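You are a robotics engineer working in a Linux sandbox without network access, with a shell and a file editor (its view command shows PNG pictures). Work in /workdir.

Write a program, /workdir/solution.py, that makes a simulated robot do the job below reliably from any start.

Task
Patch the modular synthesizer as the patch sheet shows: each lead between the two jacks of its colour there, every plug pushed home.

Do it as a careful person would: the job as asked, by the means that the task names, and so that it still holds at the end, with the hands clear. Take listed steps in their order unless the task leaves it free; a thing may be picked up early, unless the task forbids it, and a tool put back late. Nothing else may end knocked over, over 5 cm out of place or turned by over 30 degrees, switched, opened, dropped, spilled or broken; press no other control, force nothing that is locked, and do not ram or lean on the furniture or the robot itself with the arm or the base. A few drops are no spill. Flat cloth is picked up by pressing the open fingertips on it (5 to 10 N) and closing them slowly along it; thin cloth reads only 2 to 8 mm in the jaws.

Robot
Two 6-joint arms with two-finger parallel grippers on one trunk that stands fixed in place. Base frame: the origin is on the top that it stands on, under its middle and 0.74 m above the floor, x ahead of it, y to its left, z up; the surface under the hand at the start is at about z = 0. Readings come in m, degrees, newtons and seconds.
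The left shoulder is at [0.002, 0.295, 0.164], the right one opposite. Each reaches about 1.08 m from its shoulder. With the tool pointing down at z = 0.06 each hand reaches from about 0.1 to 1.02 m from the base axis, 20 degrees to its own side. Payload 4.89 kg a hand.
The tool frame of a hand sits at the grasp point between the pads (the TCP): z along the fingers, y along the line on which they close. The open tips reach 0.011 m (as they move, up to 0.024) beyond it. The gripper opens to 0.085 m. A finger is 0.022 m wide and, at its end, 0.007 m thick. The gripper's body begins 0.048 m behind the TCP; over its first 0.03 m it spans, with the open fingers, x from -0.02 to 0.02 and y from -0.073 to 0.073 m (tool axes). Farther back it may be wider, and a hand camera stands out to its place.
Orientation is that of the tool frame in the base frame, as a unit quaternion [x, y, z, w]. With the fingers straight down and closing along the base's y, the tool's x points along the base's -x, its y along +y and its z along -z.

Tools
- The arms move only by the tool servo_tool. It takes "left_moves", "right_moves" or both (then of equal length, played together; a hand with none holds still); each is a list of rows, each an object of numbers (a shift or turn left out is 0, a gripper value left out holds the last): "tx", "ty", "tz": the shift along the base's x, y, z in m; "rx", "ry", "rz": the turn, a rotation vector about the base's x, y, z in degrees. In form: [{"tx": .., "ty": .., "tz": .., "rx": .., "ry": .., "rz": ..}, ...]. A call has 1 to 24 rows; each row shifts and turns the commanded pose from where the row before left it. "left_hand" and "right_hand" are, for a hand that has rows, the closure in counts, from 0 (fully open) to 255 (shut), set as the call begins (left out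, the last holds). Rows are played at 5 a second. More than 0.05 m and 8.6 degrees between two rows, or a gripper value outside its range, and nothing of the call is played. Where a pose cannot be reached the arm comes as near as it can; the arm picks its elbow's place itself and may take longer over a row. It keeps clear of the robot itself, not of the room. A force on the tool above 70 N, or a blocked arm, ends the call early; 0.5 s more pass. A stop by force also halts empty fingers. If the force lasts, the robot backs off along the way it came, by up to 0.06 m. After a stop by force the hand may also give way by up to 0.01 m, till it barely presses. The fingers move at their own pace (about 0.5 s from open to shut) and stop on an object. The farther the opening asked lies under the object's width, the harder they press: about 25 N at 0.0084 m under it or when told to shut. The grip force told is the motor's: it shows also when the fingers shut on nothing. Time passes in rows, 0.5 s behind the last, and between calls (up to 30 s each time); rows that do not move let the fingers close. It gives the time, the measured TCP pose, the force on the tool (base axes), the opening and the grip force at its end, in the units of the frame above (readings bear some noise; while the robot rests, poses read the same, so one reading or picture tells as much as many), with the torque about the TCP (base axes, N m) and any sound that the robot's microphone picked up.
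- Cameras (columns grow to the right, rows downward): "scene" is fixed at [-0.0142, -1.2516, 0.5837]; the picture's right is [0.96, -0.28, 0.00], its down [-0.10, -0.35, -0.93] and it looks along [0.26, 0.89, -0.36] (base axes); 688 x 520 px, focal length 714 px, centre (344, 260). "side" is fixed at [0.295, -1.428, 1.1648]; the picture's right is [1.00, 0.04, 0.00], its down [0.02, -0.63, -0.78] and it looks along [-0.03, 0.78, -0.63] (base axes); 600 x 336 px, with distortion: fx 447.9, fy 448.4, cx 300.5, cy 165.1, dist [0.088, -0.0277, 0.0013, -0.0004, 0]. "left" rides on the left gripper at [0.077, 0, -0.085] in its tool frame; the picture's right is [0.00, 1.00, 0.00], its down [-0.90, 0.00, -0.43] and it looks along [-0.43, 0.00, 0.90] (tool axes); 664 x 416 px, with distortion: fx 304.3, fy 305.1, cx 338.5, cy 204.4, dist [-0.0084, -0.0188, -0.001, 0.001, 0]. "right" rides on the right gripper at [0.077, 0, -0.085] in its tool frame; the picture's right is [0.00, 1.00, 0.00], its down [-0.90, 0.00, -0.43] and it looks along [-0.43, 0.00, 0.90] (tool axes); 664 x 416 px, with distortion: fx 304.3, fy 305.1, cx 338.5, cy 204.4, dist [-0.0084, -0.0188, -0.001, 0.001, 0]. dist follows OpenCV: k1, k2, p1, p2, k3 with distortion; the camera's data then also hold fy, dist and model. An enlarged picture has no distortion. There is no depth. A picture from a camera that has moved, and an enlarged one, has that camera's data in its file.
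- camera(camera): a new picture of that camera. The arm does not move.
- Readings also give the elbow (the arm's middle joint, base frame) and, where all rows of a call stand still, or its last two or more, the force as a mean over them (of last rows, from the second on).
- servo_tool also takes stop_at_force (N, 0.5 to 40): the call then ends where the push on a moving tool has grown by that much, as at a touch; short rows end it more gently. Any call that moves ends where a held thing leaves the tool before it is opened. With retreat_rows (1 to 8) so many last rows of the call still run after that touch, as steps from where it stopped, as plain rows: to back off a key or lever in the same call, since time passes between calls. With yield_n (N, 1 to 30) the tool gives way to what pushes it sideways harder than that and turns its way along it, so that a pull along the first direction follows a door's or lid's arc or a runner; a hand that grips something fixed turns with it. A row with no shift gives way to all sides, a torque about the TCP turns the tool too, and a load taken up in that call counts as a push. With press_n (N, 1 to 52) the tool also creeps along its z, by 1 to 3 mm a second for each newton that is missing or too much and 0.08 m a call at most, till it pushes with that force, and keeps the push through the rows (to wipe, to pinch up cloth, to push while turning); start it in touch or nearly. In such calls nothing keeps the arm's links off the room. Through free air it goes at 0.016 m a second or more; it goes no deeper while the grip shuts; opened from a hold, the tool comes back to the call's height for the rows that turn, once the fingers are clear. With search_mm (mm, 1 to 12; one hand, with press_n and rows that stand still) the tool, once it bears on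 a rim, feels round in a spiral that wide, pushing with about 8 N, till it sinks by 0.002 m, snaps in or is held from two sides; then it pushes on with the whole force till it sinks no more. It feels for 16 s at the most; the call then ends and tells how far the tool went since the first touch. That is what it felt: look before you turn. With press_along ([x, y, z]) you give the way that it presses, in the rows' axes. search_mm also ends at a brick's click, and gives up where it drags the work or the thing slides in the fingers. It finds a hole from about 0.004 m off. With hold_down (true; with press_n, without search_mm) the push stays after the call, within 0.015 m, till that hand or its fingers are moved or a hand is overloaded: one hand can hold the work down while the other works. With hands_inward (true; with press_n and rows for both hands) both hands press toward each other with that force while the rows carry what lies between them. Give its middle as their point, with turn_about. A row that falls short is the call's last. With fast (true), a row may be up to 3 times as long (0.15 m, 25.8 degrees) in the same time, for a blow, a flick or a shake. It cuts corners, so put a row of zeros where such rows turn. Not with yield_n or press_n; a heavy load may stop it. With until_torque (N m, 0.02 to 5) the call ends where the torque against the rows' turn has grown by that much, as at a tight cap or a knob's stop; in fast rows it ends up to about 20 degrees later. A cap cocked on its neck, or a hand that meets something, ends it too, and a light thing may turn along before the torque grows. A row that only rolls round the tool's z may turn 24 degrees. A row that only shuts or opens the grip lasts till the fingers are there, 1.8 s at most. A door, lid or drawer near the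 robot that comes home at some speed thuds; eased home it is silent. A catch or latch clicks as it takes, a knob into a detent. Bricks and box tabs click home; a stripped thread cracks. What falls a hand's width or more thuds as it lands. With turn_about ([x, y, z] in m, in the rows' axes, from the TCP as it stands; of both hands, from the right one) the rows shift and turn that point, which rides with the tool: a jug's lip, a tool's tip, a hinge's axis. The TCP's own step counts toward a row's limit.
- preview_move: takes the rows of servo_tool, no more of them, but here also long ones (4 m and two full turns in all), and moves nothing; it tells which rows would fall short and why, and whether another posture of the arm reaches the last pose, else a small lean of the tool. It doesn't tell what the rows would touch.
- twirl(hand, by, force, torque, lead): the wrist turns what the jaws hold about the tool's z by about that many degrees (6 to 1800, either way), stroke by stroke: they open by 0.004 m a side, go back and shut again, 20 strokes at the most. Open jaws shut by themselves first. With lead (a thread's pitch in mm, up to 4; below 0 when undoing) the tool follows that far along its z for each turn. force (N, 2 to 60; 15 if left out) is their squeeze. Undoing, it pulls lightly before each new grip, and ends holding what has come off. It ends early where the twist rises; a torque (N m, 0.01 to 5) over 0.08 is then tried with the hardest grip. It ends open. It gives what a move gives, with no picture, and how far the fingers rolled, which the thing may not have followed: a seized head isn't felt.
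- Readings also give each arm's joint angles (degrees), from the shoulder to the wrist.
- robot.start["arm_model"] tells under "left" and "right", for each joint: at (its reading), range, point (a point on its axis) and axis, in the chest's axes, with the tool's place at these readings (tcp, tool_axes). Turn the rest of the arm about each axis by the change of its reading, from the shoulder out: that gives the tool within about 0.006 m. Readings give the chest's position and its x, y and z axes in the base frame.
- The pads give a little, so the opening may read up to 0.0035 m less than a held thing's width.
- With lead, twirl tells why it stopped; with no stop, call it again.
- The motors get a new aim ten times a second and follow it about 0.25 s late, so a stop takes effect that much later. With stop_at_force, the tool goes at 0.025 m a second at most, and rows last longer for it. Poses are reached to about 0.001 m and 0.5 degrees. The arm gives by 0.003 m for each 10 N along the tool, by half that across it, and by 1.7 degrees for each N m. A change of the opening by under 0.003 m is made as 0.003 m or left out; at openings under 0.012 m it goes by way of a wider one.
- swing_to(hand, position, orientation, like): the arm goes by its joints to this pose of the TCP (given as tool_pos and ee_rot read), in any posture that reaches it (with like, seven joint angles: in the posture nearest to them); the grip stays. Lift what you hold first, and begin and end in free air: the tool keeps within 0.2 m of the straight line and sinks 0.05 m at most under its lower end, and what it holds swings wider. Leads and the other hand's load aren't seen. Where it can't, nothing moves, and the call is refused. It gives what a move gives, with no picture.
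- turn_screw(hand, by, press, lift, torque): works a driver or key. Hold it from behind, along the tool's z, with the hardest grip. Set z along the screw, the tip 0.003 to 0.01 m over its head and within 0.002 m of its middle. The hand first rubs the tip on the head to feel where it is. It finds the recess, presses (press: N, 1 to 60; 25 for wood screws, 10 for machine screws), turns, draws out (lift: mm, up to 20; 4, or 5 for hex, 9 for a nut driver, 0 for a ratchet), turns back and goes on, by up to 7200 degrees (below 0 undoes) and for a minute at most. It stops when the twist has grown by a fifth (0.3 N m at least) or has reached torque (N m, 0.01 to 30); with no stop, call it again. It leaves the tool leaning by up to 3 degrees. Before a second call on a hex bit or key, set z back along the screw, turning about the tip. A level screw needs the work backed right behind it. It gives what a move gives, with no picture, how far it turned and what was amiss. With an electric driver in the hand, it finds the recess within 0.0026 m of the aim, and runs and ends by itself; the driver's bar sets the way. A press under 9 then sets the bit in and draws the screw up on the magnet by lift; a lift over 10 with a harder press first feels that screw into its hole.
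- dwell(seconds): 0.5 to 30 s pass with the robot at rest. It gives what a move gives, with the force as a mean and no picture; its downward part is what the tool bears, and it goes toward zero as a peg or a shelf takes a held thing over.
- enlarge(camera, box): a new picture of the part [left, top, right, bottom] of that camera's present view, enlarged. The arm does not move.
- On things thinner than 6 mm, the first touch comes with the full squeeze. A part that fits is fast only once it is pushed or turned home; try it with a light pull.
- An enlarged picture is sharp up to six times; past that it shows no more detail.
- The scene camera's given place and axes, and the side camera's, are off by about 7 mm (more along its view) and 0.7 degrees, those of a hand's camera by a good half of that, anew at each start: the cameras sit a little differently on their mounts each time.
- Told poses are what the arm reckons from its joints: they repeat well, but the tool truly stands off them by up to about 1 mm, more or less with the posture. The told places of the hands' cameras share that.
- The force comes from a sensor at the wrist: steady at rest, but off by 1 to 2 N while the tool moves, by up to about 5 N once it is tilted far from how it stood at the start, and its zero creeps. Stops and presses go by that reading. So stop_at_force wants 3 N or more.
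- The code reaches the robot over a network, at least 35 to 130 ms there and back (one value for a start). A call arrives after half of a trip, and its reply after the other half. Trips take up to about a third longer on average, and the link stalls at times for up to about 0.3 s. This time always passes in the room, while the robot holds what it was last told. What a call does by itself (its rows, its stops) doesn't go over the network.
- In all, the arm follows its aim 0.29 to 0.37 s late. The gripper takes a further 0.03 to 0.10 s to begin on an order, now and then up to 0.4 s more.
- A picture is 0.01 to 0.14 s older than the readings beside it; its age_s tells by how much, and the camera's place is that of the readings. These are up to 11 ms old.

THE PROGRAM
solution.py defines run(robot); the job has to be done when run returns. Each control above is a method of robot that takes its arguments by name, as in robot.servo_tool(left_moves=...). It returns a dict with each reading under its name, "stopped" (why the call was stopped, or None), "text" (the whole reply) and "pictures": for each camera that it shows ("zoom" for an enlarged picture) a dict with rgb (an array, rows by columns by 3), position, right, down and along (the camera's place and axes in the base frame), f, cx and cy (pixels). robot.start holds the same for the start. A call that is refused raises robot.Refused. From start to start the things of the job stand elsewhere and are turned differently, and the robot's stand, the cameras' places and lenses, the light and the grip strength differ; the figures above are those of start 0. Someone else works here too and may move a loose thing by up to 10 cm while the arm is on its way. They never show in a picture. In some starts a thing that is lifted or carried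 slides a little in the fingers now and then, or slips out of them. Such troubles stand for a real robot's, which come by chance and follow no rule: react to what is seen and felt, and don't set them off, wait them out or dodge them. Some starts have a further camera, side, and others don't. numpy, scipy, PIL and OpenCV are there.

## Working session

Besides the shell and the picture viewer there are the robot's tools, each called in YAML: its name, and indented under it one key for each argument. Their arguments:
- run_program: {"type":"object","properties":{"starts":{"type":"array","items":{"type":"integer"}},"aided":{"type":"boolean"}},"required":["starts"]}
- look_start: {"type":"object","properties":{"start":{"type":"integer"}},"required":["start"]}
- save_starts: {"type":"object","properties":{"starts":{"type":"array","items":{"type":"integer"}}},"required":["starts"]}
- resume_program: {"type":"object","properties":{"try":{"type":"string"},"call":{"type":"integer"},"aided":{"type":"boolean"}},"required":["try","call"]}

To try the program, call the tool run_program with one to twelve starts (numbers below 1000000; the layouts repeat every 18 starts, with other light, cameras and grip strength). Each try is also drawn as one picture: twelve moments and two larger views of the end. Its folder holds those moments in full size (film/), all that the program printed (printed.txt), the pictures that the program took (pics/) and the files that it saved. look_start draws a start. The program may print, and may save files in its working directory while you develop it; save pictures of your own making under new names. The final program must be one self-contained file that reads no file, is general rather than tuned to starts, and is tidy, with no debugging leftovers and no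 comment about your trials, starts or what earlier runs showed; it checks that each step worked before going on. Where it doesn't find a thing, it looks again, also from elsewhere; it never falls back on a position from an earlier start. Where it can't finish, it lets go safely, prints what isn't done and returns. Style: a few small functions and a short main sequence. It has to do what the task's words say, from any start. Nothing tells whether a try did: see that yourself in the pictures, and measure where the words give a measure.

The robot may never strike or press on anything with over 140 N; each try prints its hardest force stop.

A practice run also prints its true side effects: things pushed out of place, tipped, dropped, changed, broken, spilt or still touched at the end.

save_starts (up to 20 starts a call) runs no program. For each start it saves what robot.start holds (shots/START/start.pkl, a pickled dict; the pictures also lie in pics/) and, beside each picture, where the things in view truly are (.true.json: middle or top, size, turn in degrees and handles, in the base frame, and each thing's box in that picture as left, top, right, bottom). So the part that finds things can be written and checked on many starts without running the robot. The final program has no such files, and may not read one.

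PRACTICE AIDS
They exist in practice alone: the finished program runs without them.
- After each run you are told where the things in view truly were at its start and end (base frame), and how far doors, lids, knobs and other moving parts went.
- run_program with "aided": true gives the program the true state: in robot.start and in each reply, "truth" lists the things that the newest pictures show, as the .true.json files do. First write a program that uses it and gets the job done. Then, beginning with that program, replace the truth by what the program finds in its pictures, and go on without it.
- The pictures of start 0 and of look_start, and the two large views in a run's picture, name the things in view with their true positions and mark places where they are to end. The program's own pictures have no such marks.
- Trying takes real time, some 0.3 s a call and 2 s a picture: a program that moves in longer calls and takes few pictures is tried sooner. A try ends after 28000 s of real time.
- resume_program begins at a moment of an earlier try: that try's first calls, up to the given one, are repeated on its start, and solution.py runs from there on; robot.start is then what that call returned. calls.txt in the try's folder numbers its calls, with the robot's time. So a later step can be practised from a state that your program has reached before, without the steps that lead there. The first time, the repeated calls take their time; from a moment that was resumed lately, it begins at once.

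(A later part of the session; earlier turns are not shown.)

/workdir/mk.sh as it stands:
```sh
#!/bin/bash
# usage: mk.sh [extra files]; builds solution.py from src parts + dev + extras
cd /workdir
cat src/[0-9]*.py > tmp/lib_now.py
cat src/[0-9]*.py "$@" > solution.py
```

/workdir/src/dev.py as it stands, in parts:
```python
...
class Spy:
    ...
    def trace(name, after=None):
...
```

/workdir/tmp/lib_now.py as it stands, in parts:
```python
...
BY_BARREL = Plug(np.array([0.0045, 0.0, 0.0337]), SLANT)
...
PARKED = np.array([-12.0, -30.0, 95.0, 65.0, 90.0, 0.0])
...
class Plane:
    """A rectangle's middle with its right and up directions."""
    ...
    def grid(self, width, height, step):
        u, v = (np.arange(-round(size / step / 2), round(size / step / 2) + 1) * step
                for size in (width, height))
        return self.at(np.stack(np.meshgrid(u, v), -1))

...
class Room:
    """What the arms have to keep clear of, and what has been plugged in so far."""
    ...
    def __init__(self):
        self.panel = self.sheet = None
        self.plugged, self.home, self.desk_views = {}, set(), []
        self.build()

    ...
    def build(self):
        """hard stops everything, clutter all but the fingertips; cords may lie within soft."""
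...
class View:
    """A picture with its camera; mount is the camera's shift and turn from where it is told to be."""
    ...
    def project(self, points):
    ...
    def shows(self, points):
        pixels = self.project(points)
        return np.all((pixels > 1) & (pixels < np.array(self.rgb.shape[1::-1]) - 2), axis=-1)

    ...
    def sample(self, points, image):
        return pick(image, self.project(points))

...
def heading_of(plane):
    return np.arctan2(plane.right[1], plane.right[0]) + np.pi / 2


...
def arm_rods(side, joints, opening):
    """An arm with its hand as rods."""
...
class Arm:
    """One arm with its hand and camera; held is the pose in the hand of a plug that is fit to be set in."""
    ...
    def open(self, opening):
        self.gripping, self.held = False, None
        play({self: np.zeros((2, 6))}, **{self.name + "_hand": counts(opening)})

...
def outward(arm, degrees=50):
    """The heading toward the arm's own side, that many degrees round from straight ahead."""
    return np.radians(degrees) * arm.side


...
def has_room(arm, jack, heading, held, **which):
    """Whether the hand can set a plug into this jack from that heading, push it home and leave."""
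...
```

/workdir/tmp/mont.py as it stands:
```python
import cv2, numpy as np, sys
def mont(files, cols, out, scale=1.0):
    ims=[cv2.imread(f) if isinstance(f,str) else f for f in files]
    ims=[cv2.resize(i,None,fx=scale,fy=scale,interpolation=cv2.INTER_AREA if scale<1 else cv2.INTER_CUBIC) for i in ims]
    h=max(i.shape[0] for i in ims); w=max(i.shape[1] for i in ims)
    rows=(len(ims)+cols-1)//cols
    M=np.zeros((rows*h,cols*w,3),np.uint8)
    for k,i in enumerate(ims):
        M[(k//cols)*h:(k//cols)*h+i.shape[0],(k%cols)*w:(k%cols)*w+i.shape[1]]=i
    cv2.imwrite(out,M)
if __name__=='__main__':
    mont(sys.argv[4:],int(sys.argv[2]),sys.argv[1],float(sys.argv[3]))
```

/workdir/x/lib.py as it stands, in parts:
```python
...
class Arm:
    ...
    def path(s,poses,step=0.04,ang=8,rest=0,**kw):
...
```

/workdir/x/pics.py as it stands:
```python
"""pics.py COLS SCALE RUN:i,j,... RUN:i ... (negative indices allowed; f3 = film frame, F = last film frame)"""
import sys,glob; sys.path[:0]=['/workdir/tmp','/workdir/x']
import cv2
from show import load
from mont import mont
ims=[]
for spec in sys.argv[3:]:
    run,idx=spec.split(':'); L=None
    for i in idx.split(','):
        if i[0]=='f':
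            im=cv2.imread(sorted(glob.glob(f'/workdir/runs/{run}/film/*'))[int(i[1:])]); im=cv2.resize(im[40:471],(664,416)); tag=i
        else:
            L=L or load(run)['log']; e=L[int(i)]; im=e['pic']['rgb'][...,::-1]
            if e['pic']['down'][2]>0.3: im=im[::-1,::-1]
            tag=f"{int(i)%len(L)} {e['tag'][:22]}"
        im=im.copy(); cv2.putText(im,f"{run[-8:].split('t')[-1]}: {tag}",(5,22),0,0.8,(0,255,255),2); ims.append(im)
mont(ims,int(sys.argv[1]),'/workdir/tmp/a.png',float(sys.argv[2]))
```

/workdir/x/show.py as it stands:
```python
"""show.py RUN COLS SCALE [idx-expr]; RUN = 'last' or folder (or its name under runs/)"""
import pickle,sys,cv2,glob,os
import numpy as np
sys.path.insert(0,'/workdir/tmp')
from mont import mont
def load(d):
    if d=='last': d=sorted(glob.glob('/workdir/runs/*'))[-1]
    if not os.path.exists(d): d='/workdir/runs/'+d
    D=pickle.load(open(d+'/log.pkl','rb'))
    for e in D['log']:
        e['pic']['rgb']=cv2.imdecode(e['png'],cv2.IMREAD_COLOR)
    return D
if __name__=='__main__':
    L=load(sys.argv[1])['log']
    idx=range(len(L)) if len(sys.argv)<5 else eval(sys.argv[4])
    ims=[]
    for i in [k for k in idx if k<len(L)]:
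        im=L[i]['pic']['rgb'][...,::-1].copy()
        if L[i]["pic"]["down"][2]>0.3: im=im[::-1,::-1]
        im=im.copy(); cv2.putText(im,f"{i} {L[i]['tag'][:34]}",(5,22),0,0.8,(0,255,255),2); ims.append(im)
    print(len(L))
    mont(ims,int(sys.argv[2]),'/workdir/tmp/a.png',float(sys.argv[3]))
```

View /workdir/tmp/a.png

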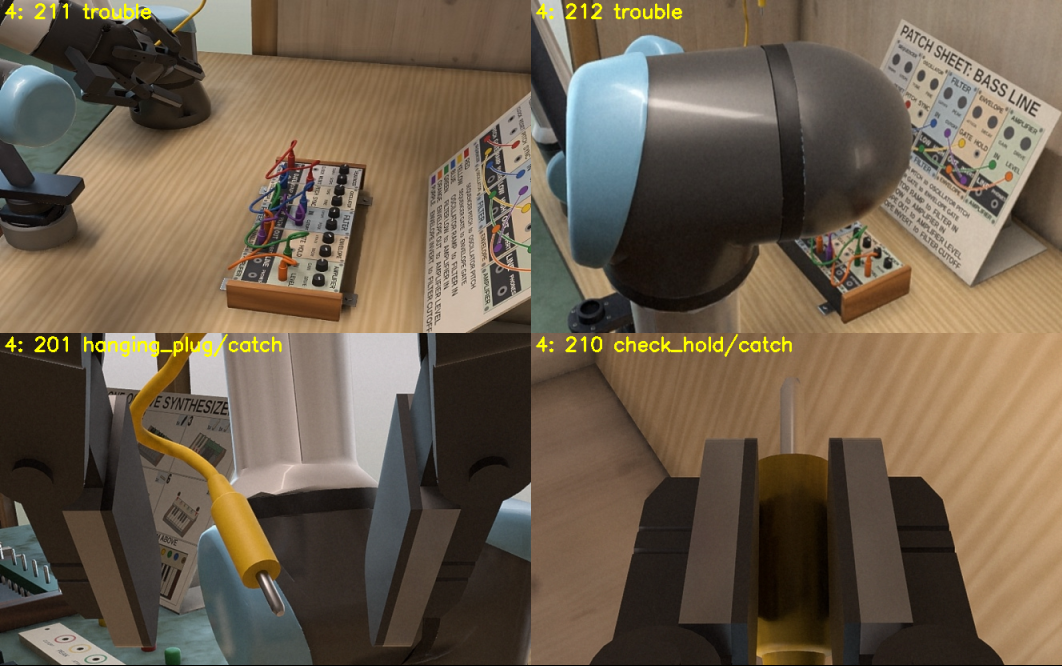

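```bash
cd /workdir; python - <<'E'
import sys; sys.path[:0]=['tmp','x']
from show import load
for r in ('023_start1','023_start14'):
    L=load(r)['log']; print(r,[ (i,e['cam'][0],len(e.get('plugged',{}))) for i,e in enumerate(L) if 'panel_views' in e['tag'] or 'examine' in e['tag'] or e['tag'].startswith('views')])
E
```

```text
023_start1 [(39, 'l', 2), (40, 'l', 2), (41, 'r', 2), (42, 'r', 2), (62, 'l', 4), (63, 'l', 4), (64, 'r', 4), (65, 'r', 4), (87, 'l', 6), (88, 'l', 6), (89, 'r', 6), (90, 'r', 6), (114, 'l', 8), (115, 'l', 8), (116, 'r', 8), (117, 'r', 8), (137, 'l', 10), (138, 'l', 10), (139, 'r', 10), (140, 'r', 10), (160, 'l', 12), (161, 'l', 12), (162, 'r', 12), (163, 'r', 12), (164, 'l', 12), (165, 'l', 12), (166, 'r', 12), (167, 'r', 12)]
023_start14 [(42, 'l', 2), (43, 'l', 2), (44, 'r', 2), (45, 'r', 2), (65, 'l', 4), (66, 'l', 4), (67, 'r', 4), (68, 'r', 4), (88, 'l', 6), (89, 'l', 6), (90, 'r', 6), (91, 'r', 6), (111, 'l', 8), (112, 'l', 8), (113, 'r', 8), (114, 'r', 8), (138, 'l', 10), (139, 'l', 10), (140, 'r', 10), (141, 'r', 10), (161, 'l', 12), (162, 'l', 12), (163, 'r', 12), (164, 'r', 12), (165, 'l', 12), (166, 'l', 12), (167, 'r', 12), (168, 'r', 12)]
```

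```bash
cd /workdir && python x/pics.py 3 0.75 023_start1:40,63,88,115,138,161 023_start14:43,66,89,112,139,162
```

```text
(no output)
```

View /workdir/tmp/a.png

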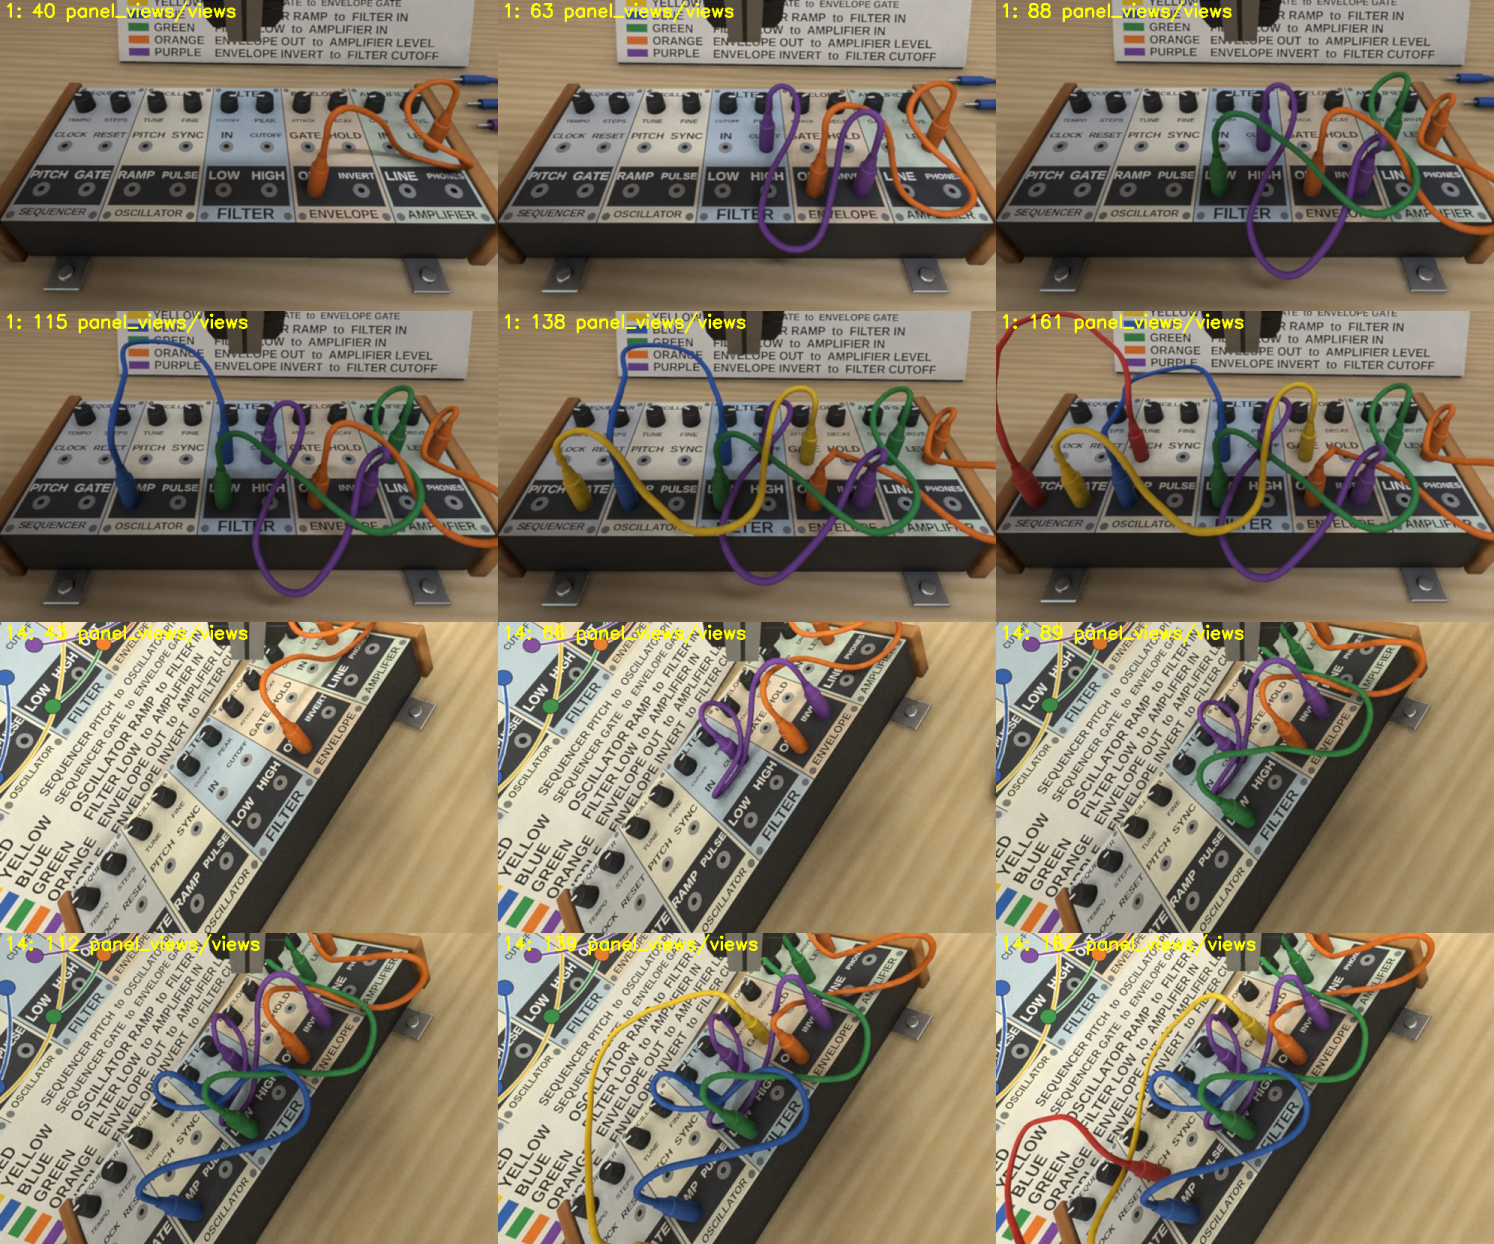

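```bash
cd /workdir && ./mk.sh && cat x/show.py | head -30; cat tmp/dry.py | head -70; cat > tmp/t20.py <<'E'
import sys,pickle,glob; sys.path[:0]=['/workdir/tmp','/workdir/x']
from lib_now import *
class R: pass
def mkarms(run):
    S=pickle.load(open(f'/workdir/runs/{run}/log.pkl','rb'))
    rb=R(); rb.start=pickle.load(open(glob.glob('/workdir/shots/*/start.pkl')[0],'rb'))
    room=Room(); arms=[Arm(rb,s,room) for s in (1,-1)]; arms[0].other,arms[1].other=arms[::-1]
    room.panel=Plane(*S['panel']); room.sheet=Plane(*S['sheet']); room.build()
    return arms,room
if __name__=='__main__':
  for run in ('023_start0','023_start1','023_start2','023_start3','023_start4','023_start5','023_start6','023_start7','023_start8'):
    arms,room=mkarms(run)
    print(run,room.panel.middle.round(3),round(np.degrees(heading_of(room.panel))),room.sheet.middle.round(3),round(np.degrees(heading_of(room.sheet))))
    for arm,jack in ((arms[1],19),(arms[1],16),(arms[1],12),(arms[0],15),(arms[0],0),(arms[0],6),(arms[1],7)):
        print('  ',arm.name[0],'%2d'%jack,' '.join(('%4d'%d if has_room(arm,jack,outward(arm,d),BY_BARREL,other=arm_rods(-arm.side,PARKED,0.0)) else '   .') for d in range(-60,271,15)))
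E
python tmp/t20.py
```

```text
"""show.py RUN COLS SCALE [idx-expr]; RUN = 'last' or folder (or its name under runs/)"""
import pickle,sys,cv2,glob,os
import numpy as np
sys.path.insert(0,'/workdir/tmp')
from mont import mont
def load(d):
    if d=='last': d=sorted(glob.glob('/workdir/runs/*'))[-1]
    if not os.path.exists(d): d='/workdir/runs/'+d
    D=pickle.load(open(d+'/log.pkl','rb'))
    for e in D['log']:
        e['pic']['rgb']=cv2.imdecode(e['png'],cv2.IMREAD_COLOR)
    return D
if __name__=='__main__':
    L=load(sys.argv[1])['log']
    idx=range(len(L)) if len(sys.argv)<5 else eval(sys.argv[4])
    ims=[]
    for i in [k for k in idx if k<len(L)]:
        im=L[i]['pic']['rgb'][...,::-1].copy()
        if L[i]["pic"]["down"][2]>0.3: im=im[::-1,::-1]
        im=im.copy(); cv2.putText(im,f"{i} {L[i]['tag'][:34]}",(5,22),0,0.8,(0,255,255),2); ims.append(im)
    print(len(L))
    mont(ims,int(sys.argv[2]),'/workdir/tmp/a.png',float(sys.argv[3]))
"""kinematic dry run of the whole logic"""
import sys,inspect,time,pickle,glob,json; sys.path.insert(0,'/workdir/tmp')
from off import *
M.ALWAYS=False
PATCH={'red':[0,12],'yellow':[1,16],'orange':[6,19],'purple':[15,7],'blue':[2,14],'green':[4,18]}
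T=[0]; NOTES=[]
def caller(k=2): return [f.function for f in inspect.stack(0)[k:k+4]]
def play(rows,**o):
    for arm,moves in rows.items():
        p=arm.pose
        for r in moves:
            p=(p[0]+r[:3],Rotation.from_rotvec(r[3:],degrees=True).as_matrix()@p[1])
        j=inverse(arm.side,p)
        if j is None: raise Trouble('unreachable in '+str(caller()))
        op=arm.opening
        if arm.name+'_hand' in o:
            c=o[arm.name+'_hand']; op=(253-c)/2850 if c<255 else (0.0109 if 'grip' in caller() else 0.007 if 'push_home' in caller() else 0)
        put(arm,j,op); arm.pose=p
        T[0]+=len(moves)*0.2+0.5
M.play=play
def creep(self,pose,force):
    c=caller()
    if 'take_aim' in c: pose=shifted(pose,0.006*UP)
    if 'sink' in c: pose=shifted(pose,0.002*UP)
    if 'push_home' in c: pose=shifted(pose,0.016*UP); self.sounds.append('heard: snap')
    play({self:[change(self.pose,pose)]}); return True
Arm.creep=creep
class V:
    def __init__(s,arm): s.eye=arm.pose[0]+arm.pose[1]@EYE
    def on_level(s,p,h): return np.r_[p[:2],h]
Arm.view=lambda self,around=None: V(self)
M.slide_of=lambda v,c,p:0.0
M.pin_tip=lambda v,p:p.face+PIN*p.axis
M.find_hole=lambda v,p,r:p if r>0.002 else None
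M.clutter=lambda v,p:0
M.still_there=lambda *a:True
M.match_panel=lambda v,pl,*a:(1,pl[0])
ROOM=[None]; LYING={}
def find_plugs(views,colour,places,directions,*a):
    c=caller()
    if 'hanging_plug' in c:
        h=next(a for a in ROOM[0] if a.holds)
        return [Plug(station(h.room,0.222)+(0.0,0,0),unit([0.2,0,-1]))] if h.held else [Plug(station(h.room,0.18)+(-0.03,-0.01*h.side,0),-UP)]
    return [p for p in LYING[colour] if np.all(p.face[:2]>places.min(0)[:2]) and np.all(p.face[:2]<places.max(0)[:2])]
M.find_plugs=find_plugs
def setup(px,py):
    arms,room=fake(px,py); ROOM[0]=arms
    for a in arms: a.sounds=[]
    for i,c in enumerate(PATCH):
        s=1 if c in('red','orange') else -1
        LYING[c]=[Plug(np.array([0.24+0.04*i+d,py+s*0.23,0.0055]),unit([-0.3,-s,0])) for d in (0,0.04)]
    return arms,room
lv=Arm.leave
def leave(self):
    p=self.pose; g=self.park; first=[]
    self.park=lambda:(first.append(self.pose),g())
    try: lv(self)
    finally:
        del self.park
        if first and 'push_home' in caller(): NOTES.append(f"{length((p[0]-first[0][0])[:2]):.2f}^{first[-1][0][2]:.2f}")
Arm.leave=leave
ph=M.push_home
def push(arm,jack,place,h): NOTES.append(f"{jack}@{round(np.degrees(h)*arm.side)}"); ph(arm,jack,place,h)
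M.push_home=push
if __name__=='__main__':
  for px in (0.268,0.318,0.368):
    for py in (-0.1,-0.05,0.05):
        t=time.time(); T[0]=0; NOTES.clear()
        arms,room=setup(px,py)
        order=good_order(arms,room,PATCH); print(px,py,order,round(time.time()-t))
023_start0 [ 0.368 -0.099  0.048] 0 [0.593 0.02  0.164] 6
   r 19  -60  -45  -30    .    .   15   30   45   60   75   90  105    .    .    .    .    .  195  210  225  240  255  270
   r 16  -60  -45    .    .    0   15   30   45   60   75   90  105    .    .    .  165  180  195  210  225  240  255  270
   r 12  -60    .    .  -15    0   15   30   45   60   75   90  105  120  135  150  165  180  195  210  225  240  255  270
   l 15    .    .  -30  -15    0   15   30   45   60   75   90  105  120  135  150  165  180  195  210  225  240    .    .
   l  0  -60    .    .  -15    0   15   30   45   60   75   90  105  120  135  150  165  180  195  210  225  240  255  270
   l  6    .    .  -30  -15    0   15   30   45   60   75   90  105  120  135  150  165  180  195  210  225  240    .    .
   r  7  -60  -45    .    .    0   15   30   45   60   75   90    .    .    .    .    .    .  195  210  225  240  255  270
023_start1 [ 0.368 -0.05   0.049] 0 [ 0.622 -0.103  0.165] -1
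   r 19  -60  -45    .    .    0   15   30   45   60   75   90  105    .    .    .    .  180  195  210  225  240  255  270
   r 16  -60  -45    .    .    0   15   30   45   60   75   90  105  120  135  150  165  180  195  210  225  240  255  270
   r 12  -60    .    .  -15    0   15   30   45   60   75   90  105  120  135  150  165  180  195  210  225  240  255  270
   l 15  -60    .    .  -15    0   15   30   45   60   75   90  105  120  135  150  165  180  195  210  225  240  255  270
   l  0  -60    .    .  -15    0   15   30   45   60   75   90  105  120  135  150  165  180  195  210  225  240  255  270
   l  6    .    .  -30  -15    0   15   30   45   60   75   90  105  120  135  150  165  180  195  210  225  240  255    .
   r  7  -60  -45    .    .    0   15   30   45   60   75   90  105    .    .    .  165  180  195  210  225  240  255  270
023_start2 [0.318 0.05  0.048] 0 [0.539 0.094 0.164] 5
   r 19  -60    .    .  -15    0   15   30   45   60   75   90  105    .  135  150  165  180  195  210  225  240  255  270
   r 16  -60    .    .  -15    0   15   30   45   60   75   90  105  120  135  150  165  180  195  210  225  240  255  270
   r 12    .    .  -30  -15    0   15   30   45   60   75   90  105  120  135  150  165  180  195  210  225  240    .    .
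   l 15  -60    .    .  -15    0   15   30   45   60   75   90  105  120  135  150  165  180  195  210  225  240  255  270
   l  0  -60  -45    .    .    0   15   30   45   60   75   90    .    .    .    .    .    .  195  210  225  240  255  270
   l  6    .    .  -30  -15    0   15   30   45   60   75   90  105  120  135  150  165  180  195  210  225  240  255  270
   r  7  -60    .    .  -15    0   15   30   45   60   75   90  105  120  135  150  165  180  195  210  225  240  255  270
023_start3 [0.318 0.05  0.048] 0 [0.565 0.084 0.164] 1
   r 19  -60    .    .  -15    0   15   30   45   60   75   90  105    .  135  150  165  180  195  210  225  240  255  270
   r 16  -60    .    .  -15    0   15   30   45   60   75   90  105  120  135  150  165  180  195  210  225  240  255  270
   r 12    .    .  -30  -15    0   15   30   45   60   75   90  105  120  135  150  165  180  195  210  225  240    .    .
   l 15  -60    .    .  -15    0   15   30   45   60   75   90  105  120  135  150  165  180  195  210  225  240  255  270
   l  0  -60  -45    .    .    0   15   30   45   60   75   90    .    .    .    .    .    .  195  210  225  240  255  270
   l  6    .    .  -30  -15    0   15   30   45   60   75   90  105  120  135  150  165  180  195  210  225  240  255  270
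   r  7  -60    .    .  -15    0   15   30   45   60   75   90  105  120  135  150  165  180  195  210  225  240  255  270
023_start4 [0.368 0.05  0.048] 0 [0.628 0.05  0.164] 0
   r 19  -60    .    .  -15    0   15   30   45   60   75   90  105  120  135  150  165  180  195  210  225  240  255  270
   r 16  -60    .    .  -15    0   15   30   45   60   75   90  105  120  135  150  165  180  195  210  225  240  255  270
   r 12    .    .  -30  -15    0   15   30   45   60   75   90  105  120  135  150  165  180  195  210  225  240    .    .
   l 15  -60    .    .  -15    0   15   30   45   60   75   90  105  120  135  150  165  180  195  210  225  240  255  270
   l  0  -60  -45    .    .    0   15   30   45   60   75   90    .    .    .    .    .    .  195  210  225  240  255  270
   l  6  -60    .    .  -15    0   15   30   45   60   75   90  105  120  135  150  165  180  195  210  225  240  255  270
   r  7  -60    .    .  -15    0   15   30   45   60   75   90  105  120  135  150  165  180  195  210  225  240  255  270
023_start5 [ 0.318 -0.05   0.048] 0 [ 0.547 -0.023  0.162] 2
   r 19  -60  -45    .    .    0   15   30   45   60   75   90    .    .    .    .    .    .  195  210  225  240  255  270
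   r 16  -60    .    .  -15    0   15   30   45   60   75   90  105    .    .  150  165  180  195  210  225  240  255  270
   r 12    .    .  -30  -15    0   15   30   45   60   75   90  105  120  135  150  165  180  195  210  225  240  255  270
   l 15    .    .  -30  -15    0   15   30   45   60   75   90  105  120  135  150  165  180  195  210  225  240  255  270
   l  0  -60    .    .  -15    0   15   30   45   60   75   90    .    .    .  150  165  180  195  210  225  240  255  270
   l  6    .    .  -30  -15    0   15   30   45   60   75   90  105  120  135  150  165  180  195  210    .  240  255  270
   r  7  -60    .    .  -15    0   15   30   45   60   75   90    .    .    .    .    .  180  195  210  225  240  255  270
023_start6 [0.367 0.049 0.048] 0 [0.599 0.127 0.164] 0
   r 19  -60    .    .  -15    0   15   30   45   60   75   90  105  120  135  150  165  180  195  210  225  240  255  270
   r 16  -60    .    .  -15    0   15   30   45   60   75   90  105  120  135  150  165  180  195  210  225  240  255  270
   r 12    .    .  -30  -15    0   15   30   45   60   75   90  105  120  135  150  165  180  195  210  225  240    .    .
   l 15  -60    .    .  -15    0   15   30   45   60   75   90  105  120  135  150  165  180  195  210  225  240  255  270
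   l  0  -60  -45    .    .    0   15   30   45   60   75   90    .    .    .    .    .    .  195  210  225  240  255  270
   l  6  -60    .    .  -15    0   15   30   45   60   75   90  105  120  135  150  165  180  195  210  225  240  255  270
   r  7  -60    .    .  -15    0   15   30   45   60   75   90  105  120  135  150  165  180  195  210  225  240  255  270
023_start7 [ 0.368 -0.05   0.048] 0 [0.621 0.025 0.164] -2
   r 19  -60  -45    .    .    0   15   30   45   60   75   90  105    .    .    .    .  180  195  210  225  240  255  270
   r 16  -60  -45    .    .    0   15   30   45   60   75   90  105  120  135  150  165  180  195  210  225  240  255  270
   r 12  -60    .    .  -15    0   15   30   45   60   75   90  105  120  135  150  165  180  195  210  225  240  255  270
   l 15  -60    .    .  -15    0   15   30   45   60   75   90  105  120  135  150  165  180  195  210  225  240  255  270
   l  0  -60    .    .  -15    0   15   30   45   60   75   90  105  120  135  150  165  180  195  210  225  240  255  270
   l  6    .    .  -30  -15    0   15   30   45   60   75   90  105  120  135  150  165  180  195  210  225  240  255    .
   r  7  -60  -45    .    .    0   15   30   45   60   75   90  105    .    .    .  165  180  195  210  225  240  255  270
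023_start8 [ 0.368 -0.1    0.049] 0 [ 0.574 -0.042  0.164] 8
   r 19  -60  -45  -30    .    .   15   30   45   60   75   90  105    .    .    .    .    .  195  210  225  240  255  270
   r 16  -60  -45    .    .    0   15   30   45   60   75   90  105    .    .    .  165  180  195  210  225  240  255  270
   r 12  -60    .    .  -15    0   15   30   45   60   75   90  105  120  135  150  165  180  195  210  225  240  255  270
   l 15    .    .  -30  -15    0   15   30   45   60   75   90  105  120  135  150  165  180  195  210  225  240    .    .
   l  0  -60    .    .  -15    0   15   30   45   60   75   90  105  120  135  150  165  180  195  210  225  240  255  270
   l  6    .    .  -30  -15    0   15   30   45   60   75   90  105  120  135  150  165  180  195  210  225  240    .    .
   r  7  -60  -45    .    .    0   15   30   45   60   75   90    .    .    .    .    .    .  195  210  225  240  255  270
```

```bash
cd /workdir && ls shots | tr '\n' ' '; python - <<'E'
import sys,pickle,cv2,numpy as np; sys.path[:0]=['tmp','x']
from show import load
from lib_now import *
from mont import mont
ims=[]
for s in (0,1,2,3,4,5,6,7,8,10,12,14):
    D=load(f'023_start{s}'); L=D['log']
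    ds=[e for e in L if e['tag'].startswith('desk_views')][:4]
    g=Plane((0.3,D['panel'][0][1],0.003),-Y,X).grid(1.1,0.56,0.0016)[::-1]
    out=np.zeros(g.shape[:2]+(3,),np.uint8); best=np.full(g.shape[:2],9.)
    for e in ds:
        v=View(e['pic'],e['mount'],e['white']); ok=v.shows(g); d=np.linalg.norm(v.project(g)-(332,208),axis=2)/500
        m=ok&(d<best); out[m]=v.sample(g,v.rgb)[m]; best[m]=d[m]
    out=out[...,::-1].copy(); cv2.putText(out,str(s),(5,22),0,0.8,(0,255,255),2); ims.append(out)
mont(ims,3,'tmp/a.png',0.95)
E
```

```text
0 1 10 11 12 13 14 15 16 17 2 3 4 5 6 7 8 9 
```

View /workdir/tmp/a.png

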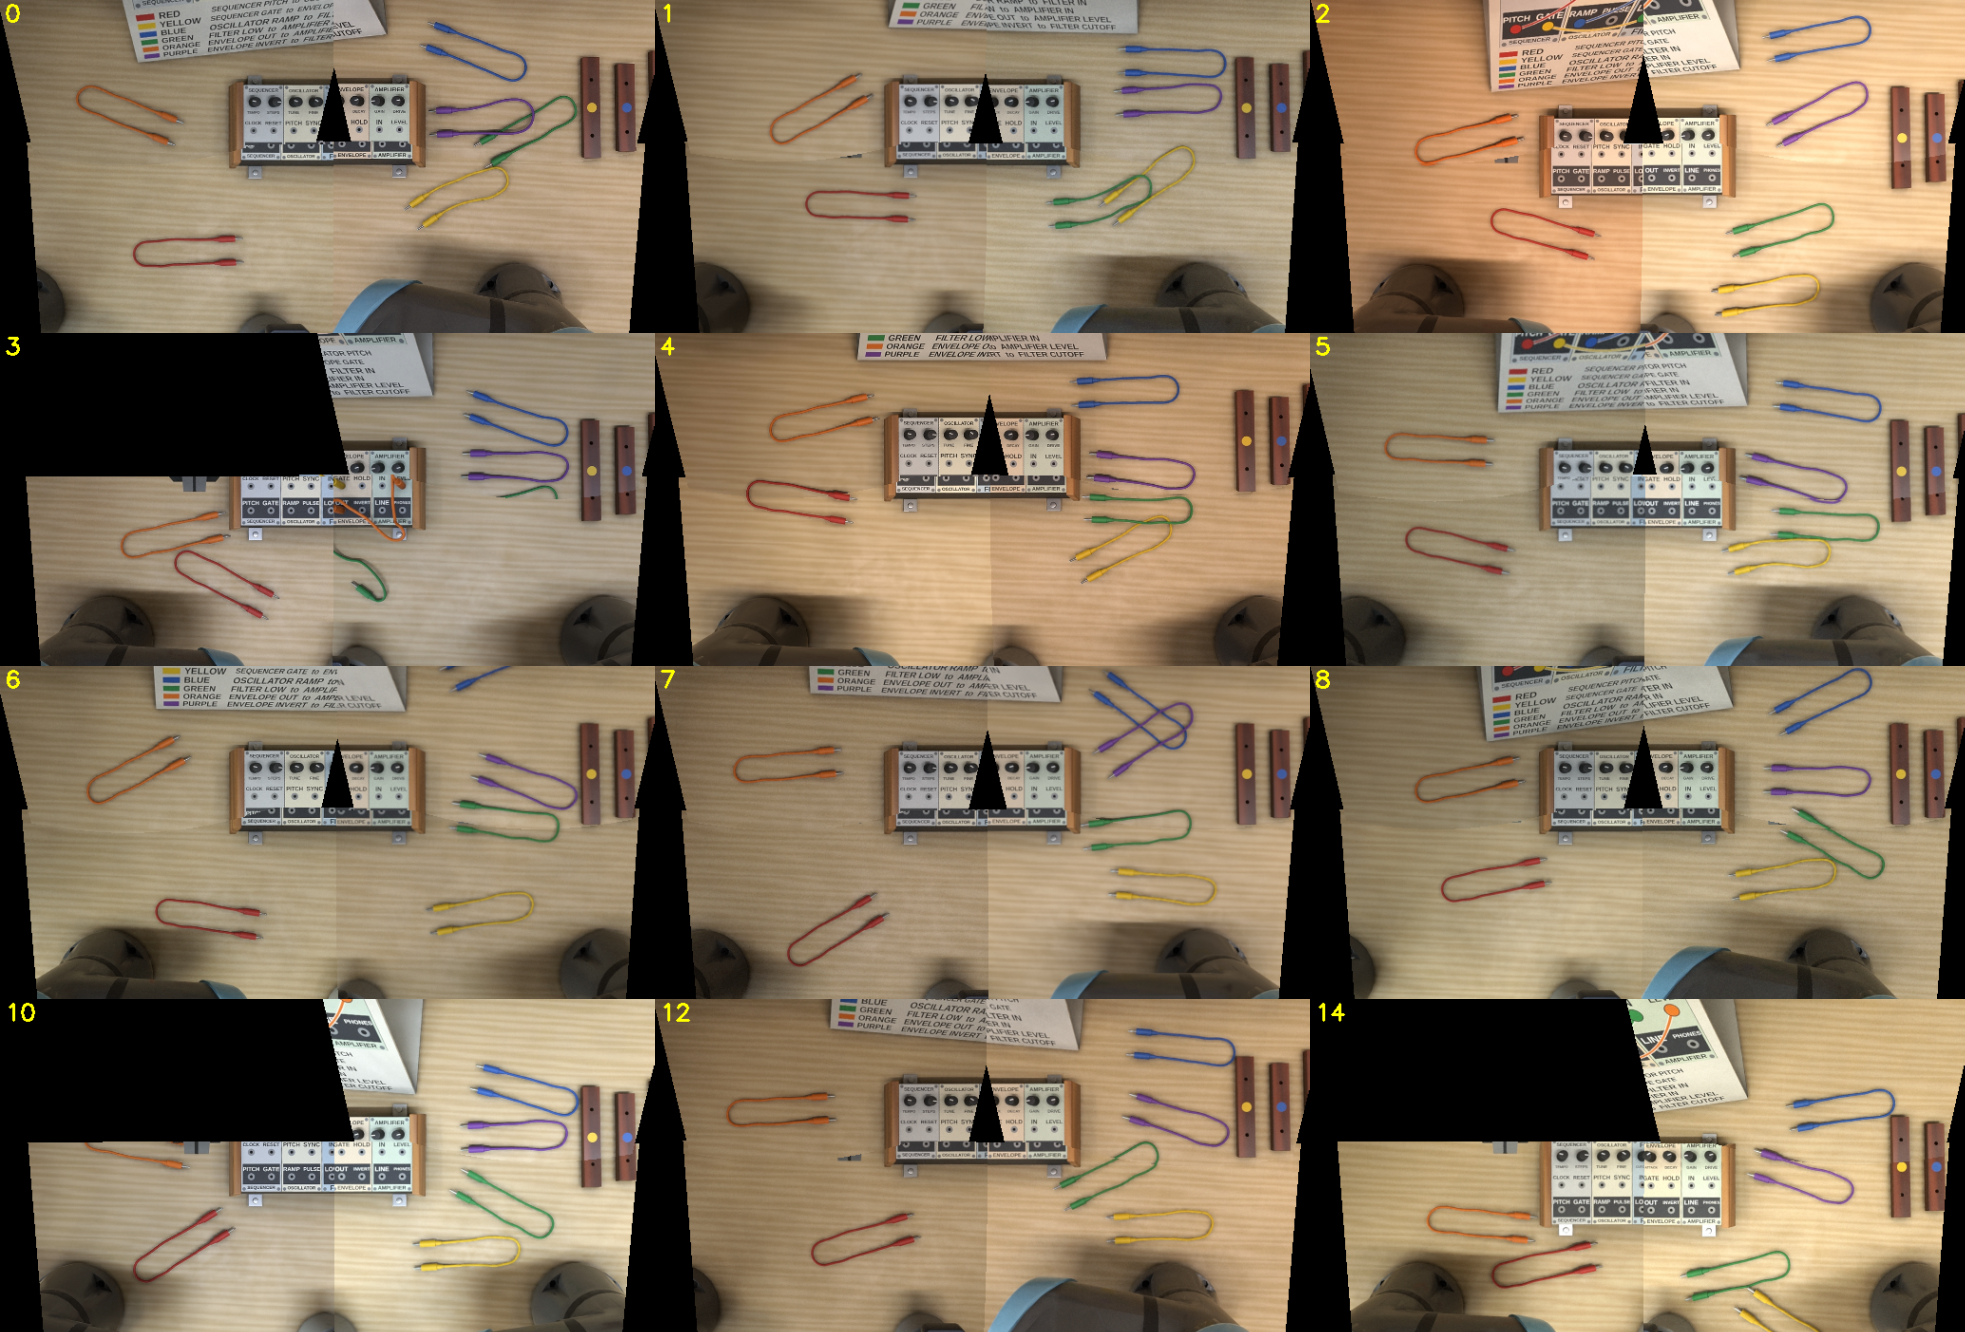

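```bash
cd /workdir && cat > tmp/t21.py <<'E'
import sys,re,glob,numpy as np
rows=[]
for d in sorted(sum((glob.glob('/workdir/runs/'+p) for p in sys.argv[1:]),[])):
    chir=None;k=0;ax=None;hold=None
    for l in open(d+'/trace.txt'):
        s=l.split('] ',1)[1].strip(); w=s.split()
        if w[0]=='plan_pick' and w[1]!='None': chir='+' if '(1.0)' in s[-8:] else '-'; k=1
        if w[0]=='unplug': chir='u'; k=1
        if w[0]=='pass_on': k+=1
        m=re.search(r"hanging_plug \w+ \[.[\d.]+ \[([^]]*)\] \[([^]]*)\]",s)
        if m: ax=np.array(m[2].split(),float); pos=np.array(m[1].split(),float); hold=None
        if w[0]=='check_hold': hold=s[s.index(w[3]):]
        if w[0]=='catch':
            side=1 if w[1]=='left' else -1
            rows.append((chir,k,int(w[3]),w[4],round(np.degrees(np.arccos(-ax[2]/np.linalg.norm(ax)))),round(np.degrees(np.arctan2(ax[1]*side,ax[0]))),round(pos[2]*1000),w[1][0],d[-7:].split('t')[-1],w[2][0],(hold or '').replace('true-held(n,y,a)','')[:60]))
for r in sorted(rows): print(*r)
E
python tmp/t21.py '023_*' | awk '{k=$1" "$2" "$3" "$4; n[k]++; if (n[k]<=9) print}'
```

```text
+ 1 50 MISS 3 11 188 r 0 y 0.0 None  [([-1. ,  1. , -3.5])]
+ 1 50 ok 3 -117 179 l 0 r 0.0109 -0.7  [([ 0.8, -0.1, -0.8])]
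+ 1 50 ok 4 -108 183 r 1 r 0.0109 -0.8  [([ 0.3,  0.1, -0.9])]
+ 1 50 ok 4 -106 184 l 1 b 0.0109 -0.8  [([ 0.8, -0.5, -1. ])]
+ 1 50 ok 4 -90 168 r 14 y 0.0108 -0.5  [([ 0.3,  0.3, -0.7])]
+ 1 50 ok 5 -108 179 l 10 g 0.0109 -0.6  [([-1.1, -0.2, -1.3])]
+ 1 50 ok 5 -104 175 r 14 r 0.0108 -0.7  [([ 0.3,  0.5, -0.3])]
+ 1 50 ok 5 -104 181 l 6 b 0.0108 -0.1  [([ 0.9, -0.1, -0.9])]
+ 1 50 ok 5 -90 181 l 7 r 0.0109 -0.3  [([ 0.3, -0.1, -0.2])]
+ 1 50 ok 6 -117 190 l 5 b 0.0108 -0.7  [([-0.7, -0. , -1.6])]
+ 1 95 ok 3 -37 187 r 0 y 0.0109 -1.2  [([-4.8,  0.4, -0.3])]
+ 2 50 MISS 7 -5 220 r 7 r 0.0 None  [([-0.6, -0.5, -1.4])]
+ 2 50 MISS 7 45 218 r 12 g 0.0 None  [([-0.4, -3.1, -2.8])]
+ 2 50 MISS 7 72 222 l 14 y 0.0 None  [([ 1.3, -1.7, -2.5])]
+ 2 50 MISS 8 36 217 r 5 g 0.0 None  [([-0.2, -1.6, -2.1])]
+ 2 50 MISS 9 -20 223 r 0 r 0.0109 None  [([-5.5, -0.2, -2. ])]
+ 2 50 MISS 10 6 224 r 0 b 0.0 None  [([-0.2,  1.1, -2.9])]
+ 2 50 MISS 11 16 224 r 3 b 0.0 None  [([-0.9, -1. , -3.4])]
+ 2 50 MISS 12 6 228 r 3 y 0.0 None  [([-0.3, -2.1, -3.3])]
+ 2 50 MISS 12 51 224 r 5 y 0.0 None  [([-0.4, -1.3, -2.7])]
+ 2 50 ok 10 -40 226 l 0 y 0.0109 -0.8  [([ 0.5,  0.7, -1.3])]
+ 2 50 ok 11 -12 220 l 14 r 0.0108 -0.2  [([ 0.1, -0.3, -1.5])]
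+ 2 50 ok 13 -5 224 r 10 g 0.0109 0.3  [([-0.4,  0. , -2. ])]
+ 2 50 ok 13 2 223 l 1 r 0.0109 -1.9  [([-5.9, -0.4,  1. ])]
+ 2 95 ok 3 81 221 l 14 y 0.0108 -0.4  [([-1.3,  1. , -1. ])]
+ 2 95 ok 4 40 217 r 12 g 0.0108 -0.6  [([-1.7, -0.4, -0.9])]
+ 2 95 ok 6 29 216 r 5 g 0.0108 -0.9  [([-1. ,  0. , -1.7])]
+ 2 95 ok 7 -15 217 r 7 r 0.0109 -0.0  [([ 0.1, -0.5, -2. ])]
+ 2 95 ok 8 -16 219 r 0 r 0.0109 -0.2  [([ 0.2,  0.5, -2.4])]
+ 2 95 ok 9 0 222 r 3 b 0.0108 -0.9  [([-1. ,  0.2, -1.5])]
+ 2 95 ok 10 0 222 r 0 b 0.0109 0.0  [([-0.4, -0.3, -2.1])]
+ 2 95 ok 10 6 226 r 3 y 0.0108 -0.5  [([-0.2,  0.1, -1.8])]
+ 2 95 ok 10 52 222 r 5 y 0.0108 -0.6  [([-1.3, -0.5, -2.7])]
- 1 10 MISS 3 -59 155 l 12 y 
- 1 10 MISS 3 -53 154 l 12 y 
- 1 10 MISS 4 0 155 l 12 y 
- 1 10 MISS 4 0 155 l 12 y 
- 1 10 MISS 5 148 139 l 2 y 
- 1 10 MISS 23 84 139 l 2 y 
- 1 10 MISS 23 86 139 l 2 y 
- 1 10 MISS 24 87 139 l 2 y 
- 1 10 MISS 47 -88 230 l 2 y 
- 1 50 MISS 3 9 154 l 12 y 
- 1 50 MISS 4 -8 156 l 12 y 
- 1 50 MISS 4 0 156 l 12 y 
- 1 50 MISS 4 8 155 l 12 y 
- 1 50 MISS 6 -180 139 l 2 y 
- 1 50 MISS 14 -100 251 r 3 p 0.0108 None  []
- 1 50 MISS 32 11 178 l 3 g 0.0108 None  [([-4.1, -0.2, -3.8])]
- 1 50 ok 5 -32 199 l 12 p 0.0108 0.1  []
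- 1 50 ok 5 -13 191 l 7 p 0.0109 -0.3  []
- 1 50 ok 5 -6 178 r 10 r 0.0109 -0.0  [([-1.3, -0.1, -1. ])]
- 1 50 ok 6 -34 191 r 12 o 0.0108 -0.2  [([-0.7, -0.5, -1. ])]
- 1 50 ok 6 -24 193 l 10 y 0.0109 -0.7  [([-0.8,  0.2, -1.7])]
- 1 50 ok 6 -22 181 r 2 r 0.0107 -0.1  [([-0.7,  0.2, -2.2])]
- 1 50 ok 6 -11 182 r 5 o 0.0108 -0.1  [([-1.1, -0. , -1.7])]
- 1 50 ok 6 -11 189 l 2 b 0.0107 -0.3  [([-1.7,  0.2, -1.6])]
- 1 50 ok 6 -10 166 r 14 o 0.0108 -0.5  [([ 0.3,  0.1, -1.2])]
- 1 95 MISS 3 -37 155 l 12 y 
- 1 95 MISS 3 -31 155 l 12 y 
- 1 95 MISS 3 -27 155 l 12 y 
- 1 95 MISS 4 -18 155 l 12 y 
- 1 95 MISS 6 174 139 l 2 y 
- 1 95 ok 12 -103 250 r 3 p 0.0108 -0.6  []
- 1 95 ok 33 14 178 l 3 g 0.0108 -0.3  [([-0.8, -0.6, -1.7])]
- 1 120 MISS 26 84 139 l 2 y 
- 2 50 MISS 26 -86 208 l 3 o 0.0108 None  [([ 3.1, -0.1, -4.9])]
- 2 50 ok 6 53 211 r 8 y 0.0108 -0.5  [([ 0.6, -1. , -1.7])]
- 2 50 ok 8 81 209 r 7 y 0.0109 -0.9  [([-1.6, -0.4, -1.3])]
- 2 50 ok 9 18 206 l 5 r 0.0108 0.1  [([ 2.5, -0.2, -2.6])]
- 2 50 ok 9 30 205 l 14 o 0.0108 1.4  [([ 3.5,  0.2, -3. ])]
- 2 50 ok 11 13 214 r 5 p 0.0108 -0.2  []
- 2 50 ok 11 13 216 r 14 p 0.0108 -0.8  []
- 2 50 ok 11 15 214 r 4 y 0.0107 -0.4  [([ 0.5, -0. , -2.3])]
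- 2 50 ok 12 0 215 r 2 p 0.0107 0.2  []
- 2 50 ok 12 5 209 l 8 r 0.0108 -0.2  [([ 1.3, -0.1, -1.2])]
- 2 95 ok 14 5 209 l 3 o 0.0108 -0.9  [([-0.5,  0. , -1.4])]
u 1 30 MISS 55 12 275 r 4 y 
u 1 30 MISS 62 15 278 r 4 y 
u 1 30 MISS 63 16 278 r 4 y 
u 1 30 MISS 64 17 278 r 4 y 
u 1 50 MISS 59 14 276 r 4 y 
u 1 50 MISS 61 15 278 r 4 y 
u 1 50 MISS 62 15 278 r 4 y 
u 1 50 MISS 62 15 278 r 4 y 
u 1 50 MISS 62 15 278 r 4 y 
u 1 50 MISS 63 15 278 r 4 y 
u 1 50 MISS 63 15 278 r 4 y 
u 1 70 MISS 59 15 276 r 4 y 0.0107 None  [([-3.6,  0.1, -4.8])]
u 2 10 ok 46 -46 242 r 2 g 0.0107 1.0  [([-1.1,  0.6, -1.1])]
u 2 10 ok 51 -58 242 r 8 g 0.0108 0.4  [([ 1.5, -0.3, -3.9])]
u 2 10 ok 53 -60 252 r 6 g 0.0108 -1.2  [([ 1.5, -0.3, -1.1])]
u 2 50 MISS 48 -43 234 r 2 g 0.0107 None  [([ -1.4,   0.1, -12.9])]
u 2 50 MISS 51 -64 236 r 8 g 0.0108 None  [([ -0.4,  -0.2, -12.2])]
u 2 50 MISS 54 -59 247 r 6 g 0.0108 None  [([  1.2,  -0.9, -11.4])]
u 2 50 ok 49 -50 243 r 0 g 0.0109 -1.0  [([-1.1,  0.1, -2.9])]
u 2 50 ok 49 -50 243 r 6 g 0.0108 -1.2  [([ 2.1, -0.8, -1.2])]
u 2 50 ok 50 -49 244 r 4 g 0.0107 -0.5  [([ 0.4,  0.5, -2.5])]
u 2 50 ok 52 -52 249 r 0 g 0.0109 -1.0  [([-2. , -0.2, -1.7])]
u 2 50 ok 52 -39 254 r 2 b 0.0107 2.0  [([-1.6,  0.7, -1.2])]
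u 2 50 ok 53 -52 252 r 0 g 0.0109 -0.1  [([-0.8,  0.2, -2.4])]
u 2 95 MISS 55 -60 252 r 6 g 
```

```bash
cd /workdir && python x/pics.py 4 0.6 023_start0:90,164 023_start1:136,84 023_start2:86,131,210,250 023_start3:42,108,112,252 023_start5:61,88,115,167
```

```text
(no output)
```

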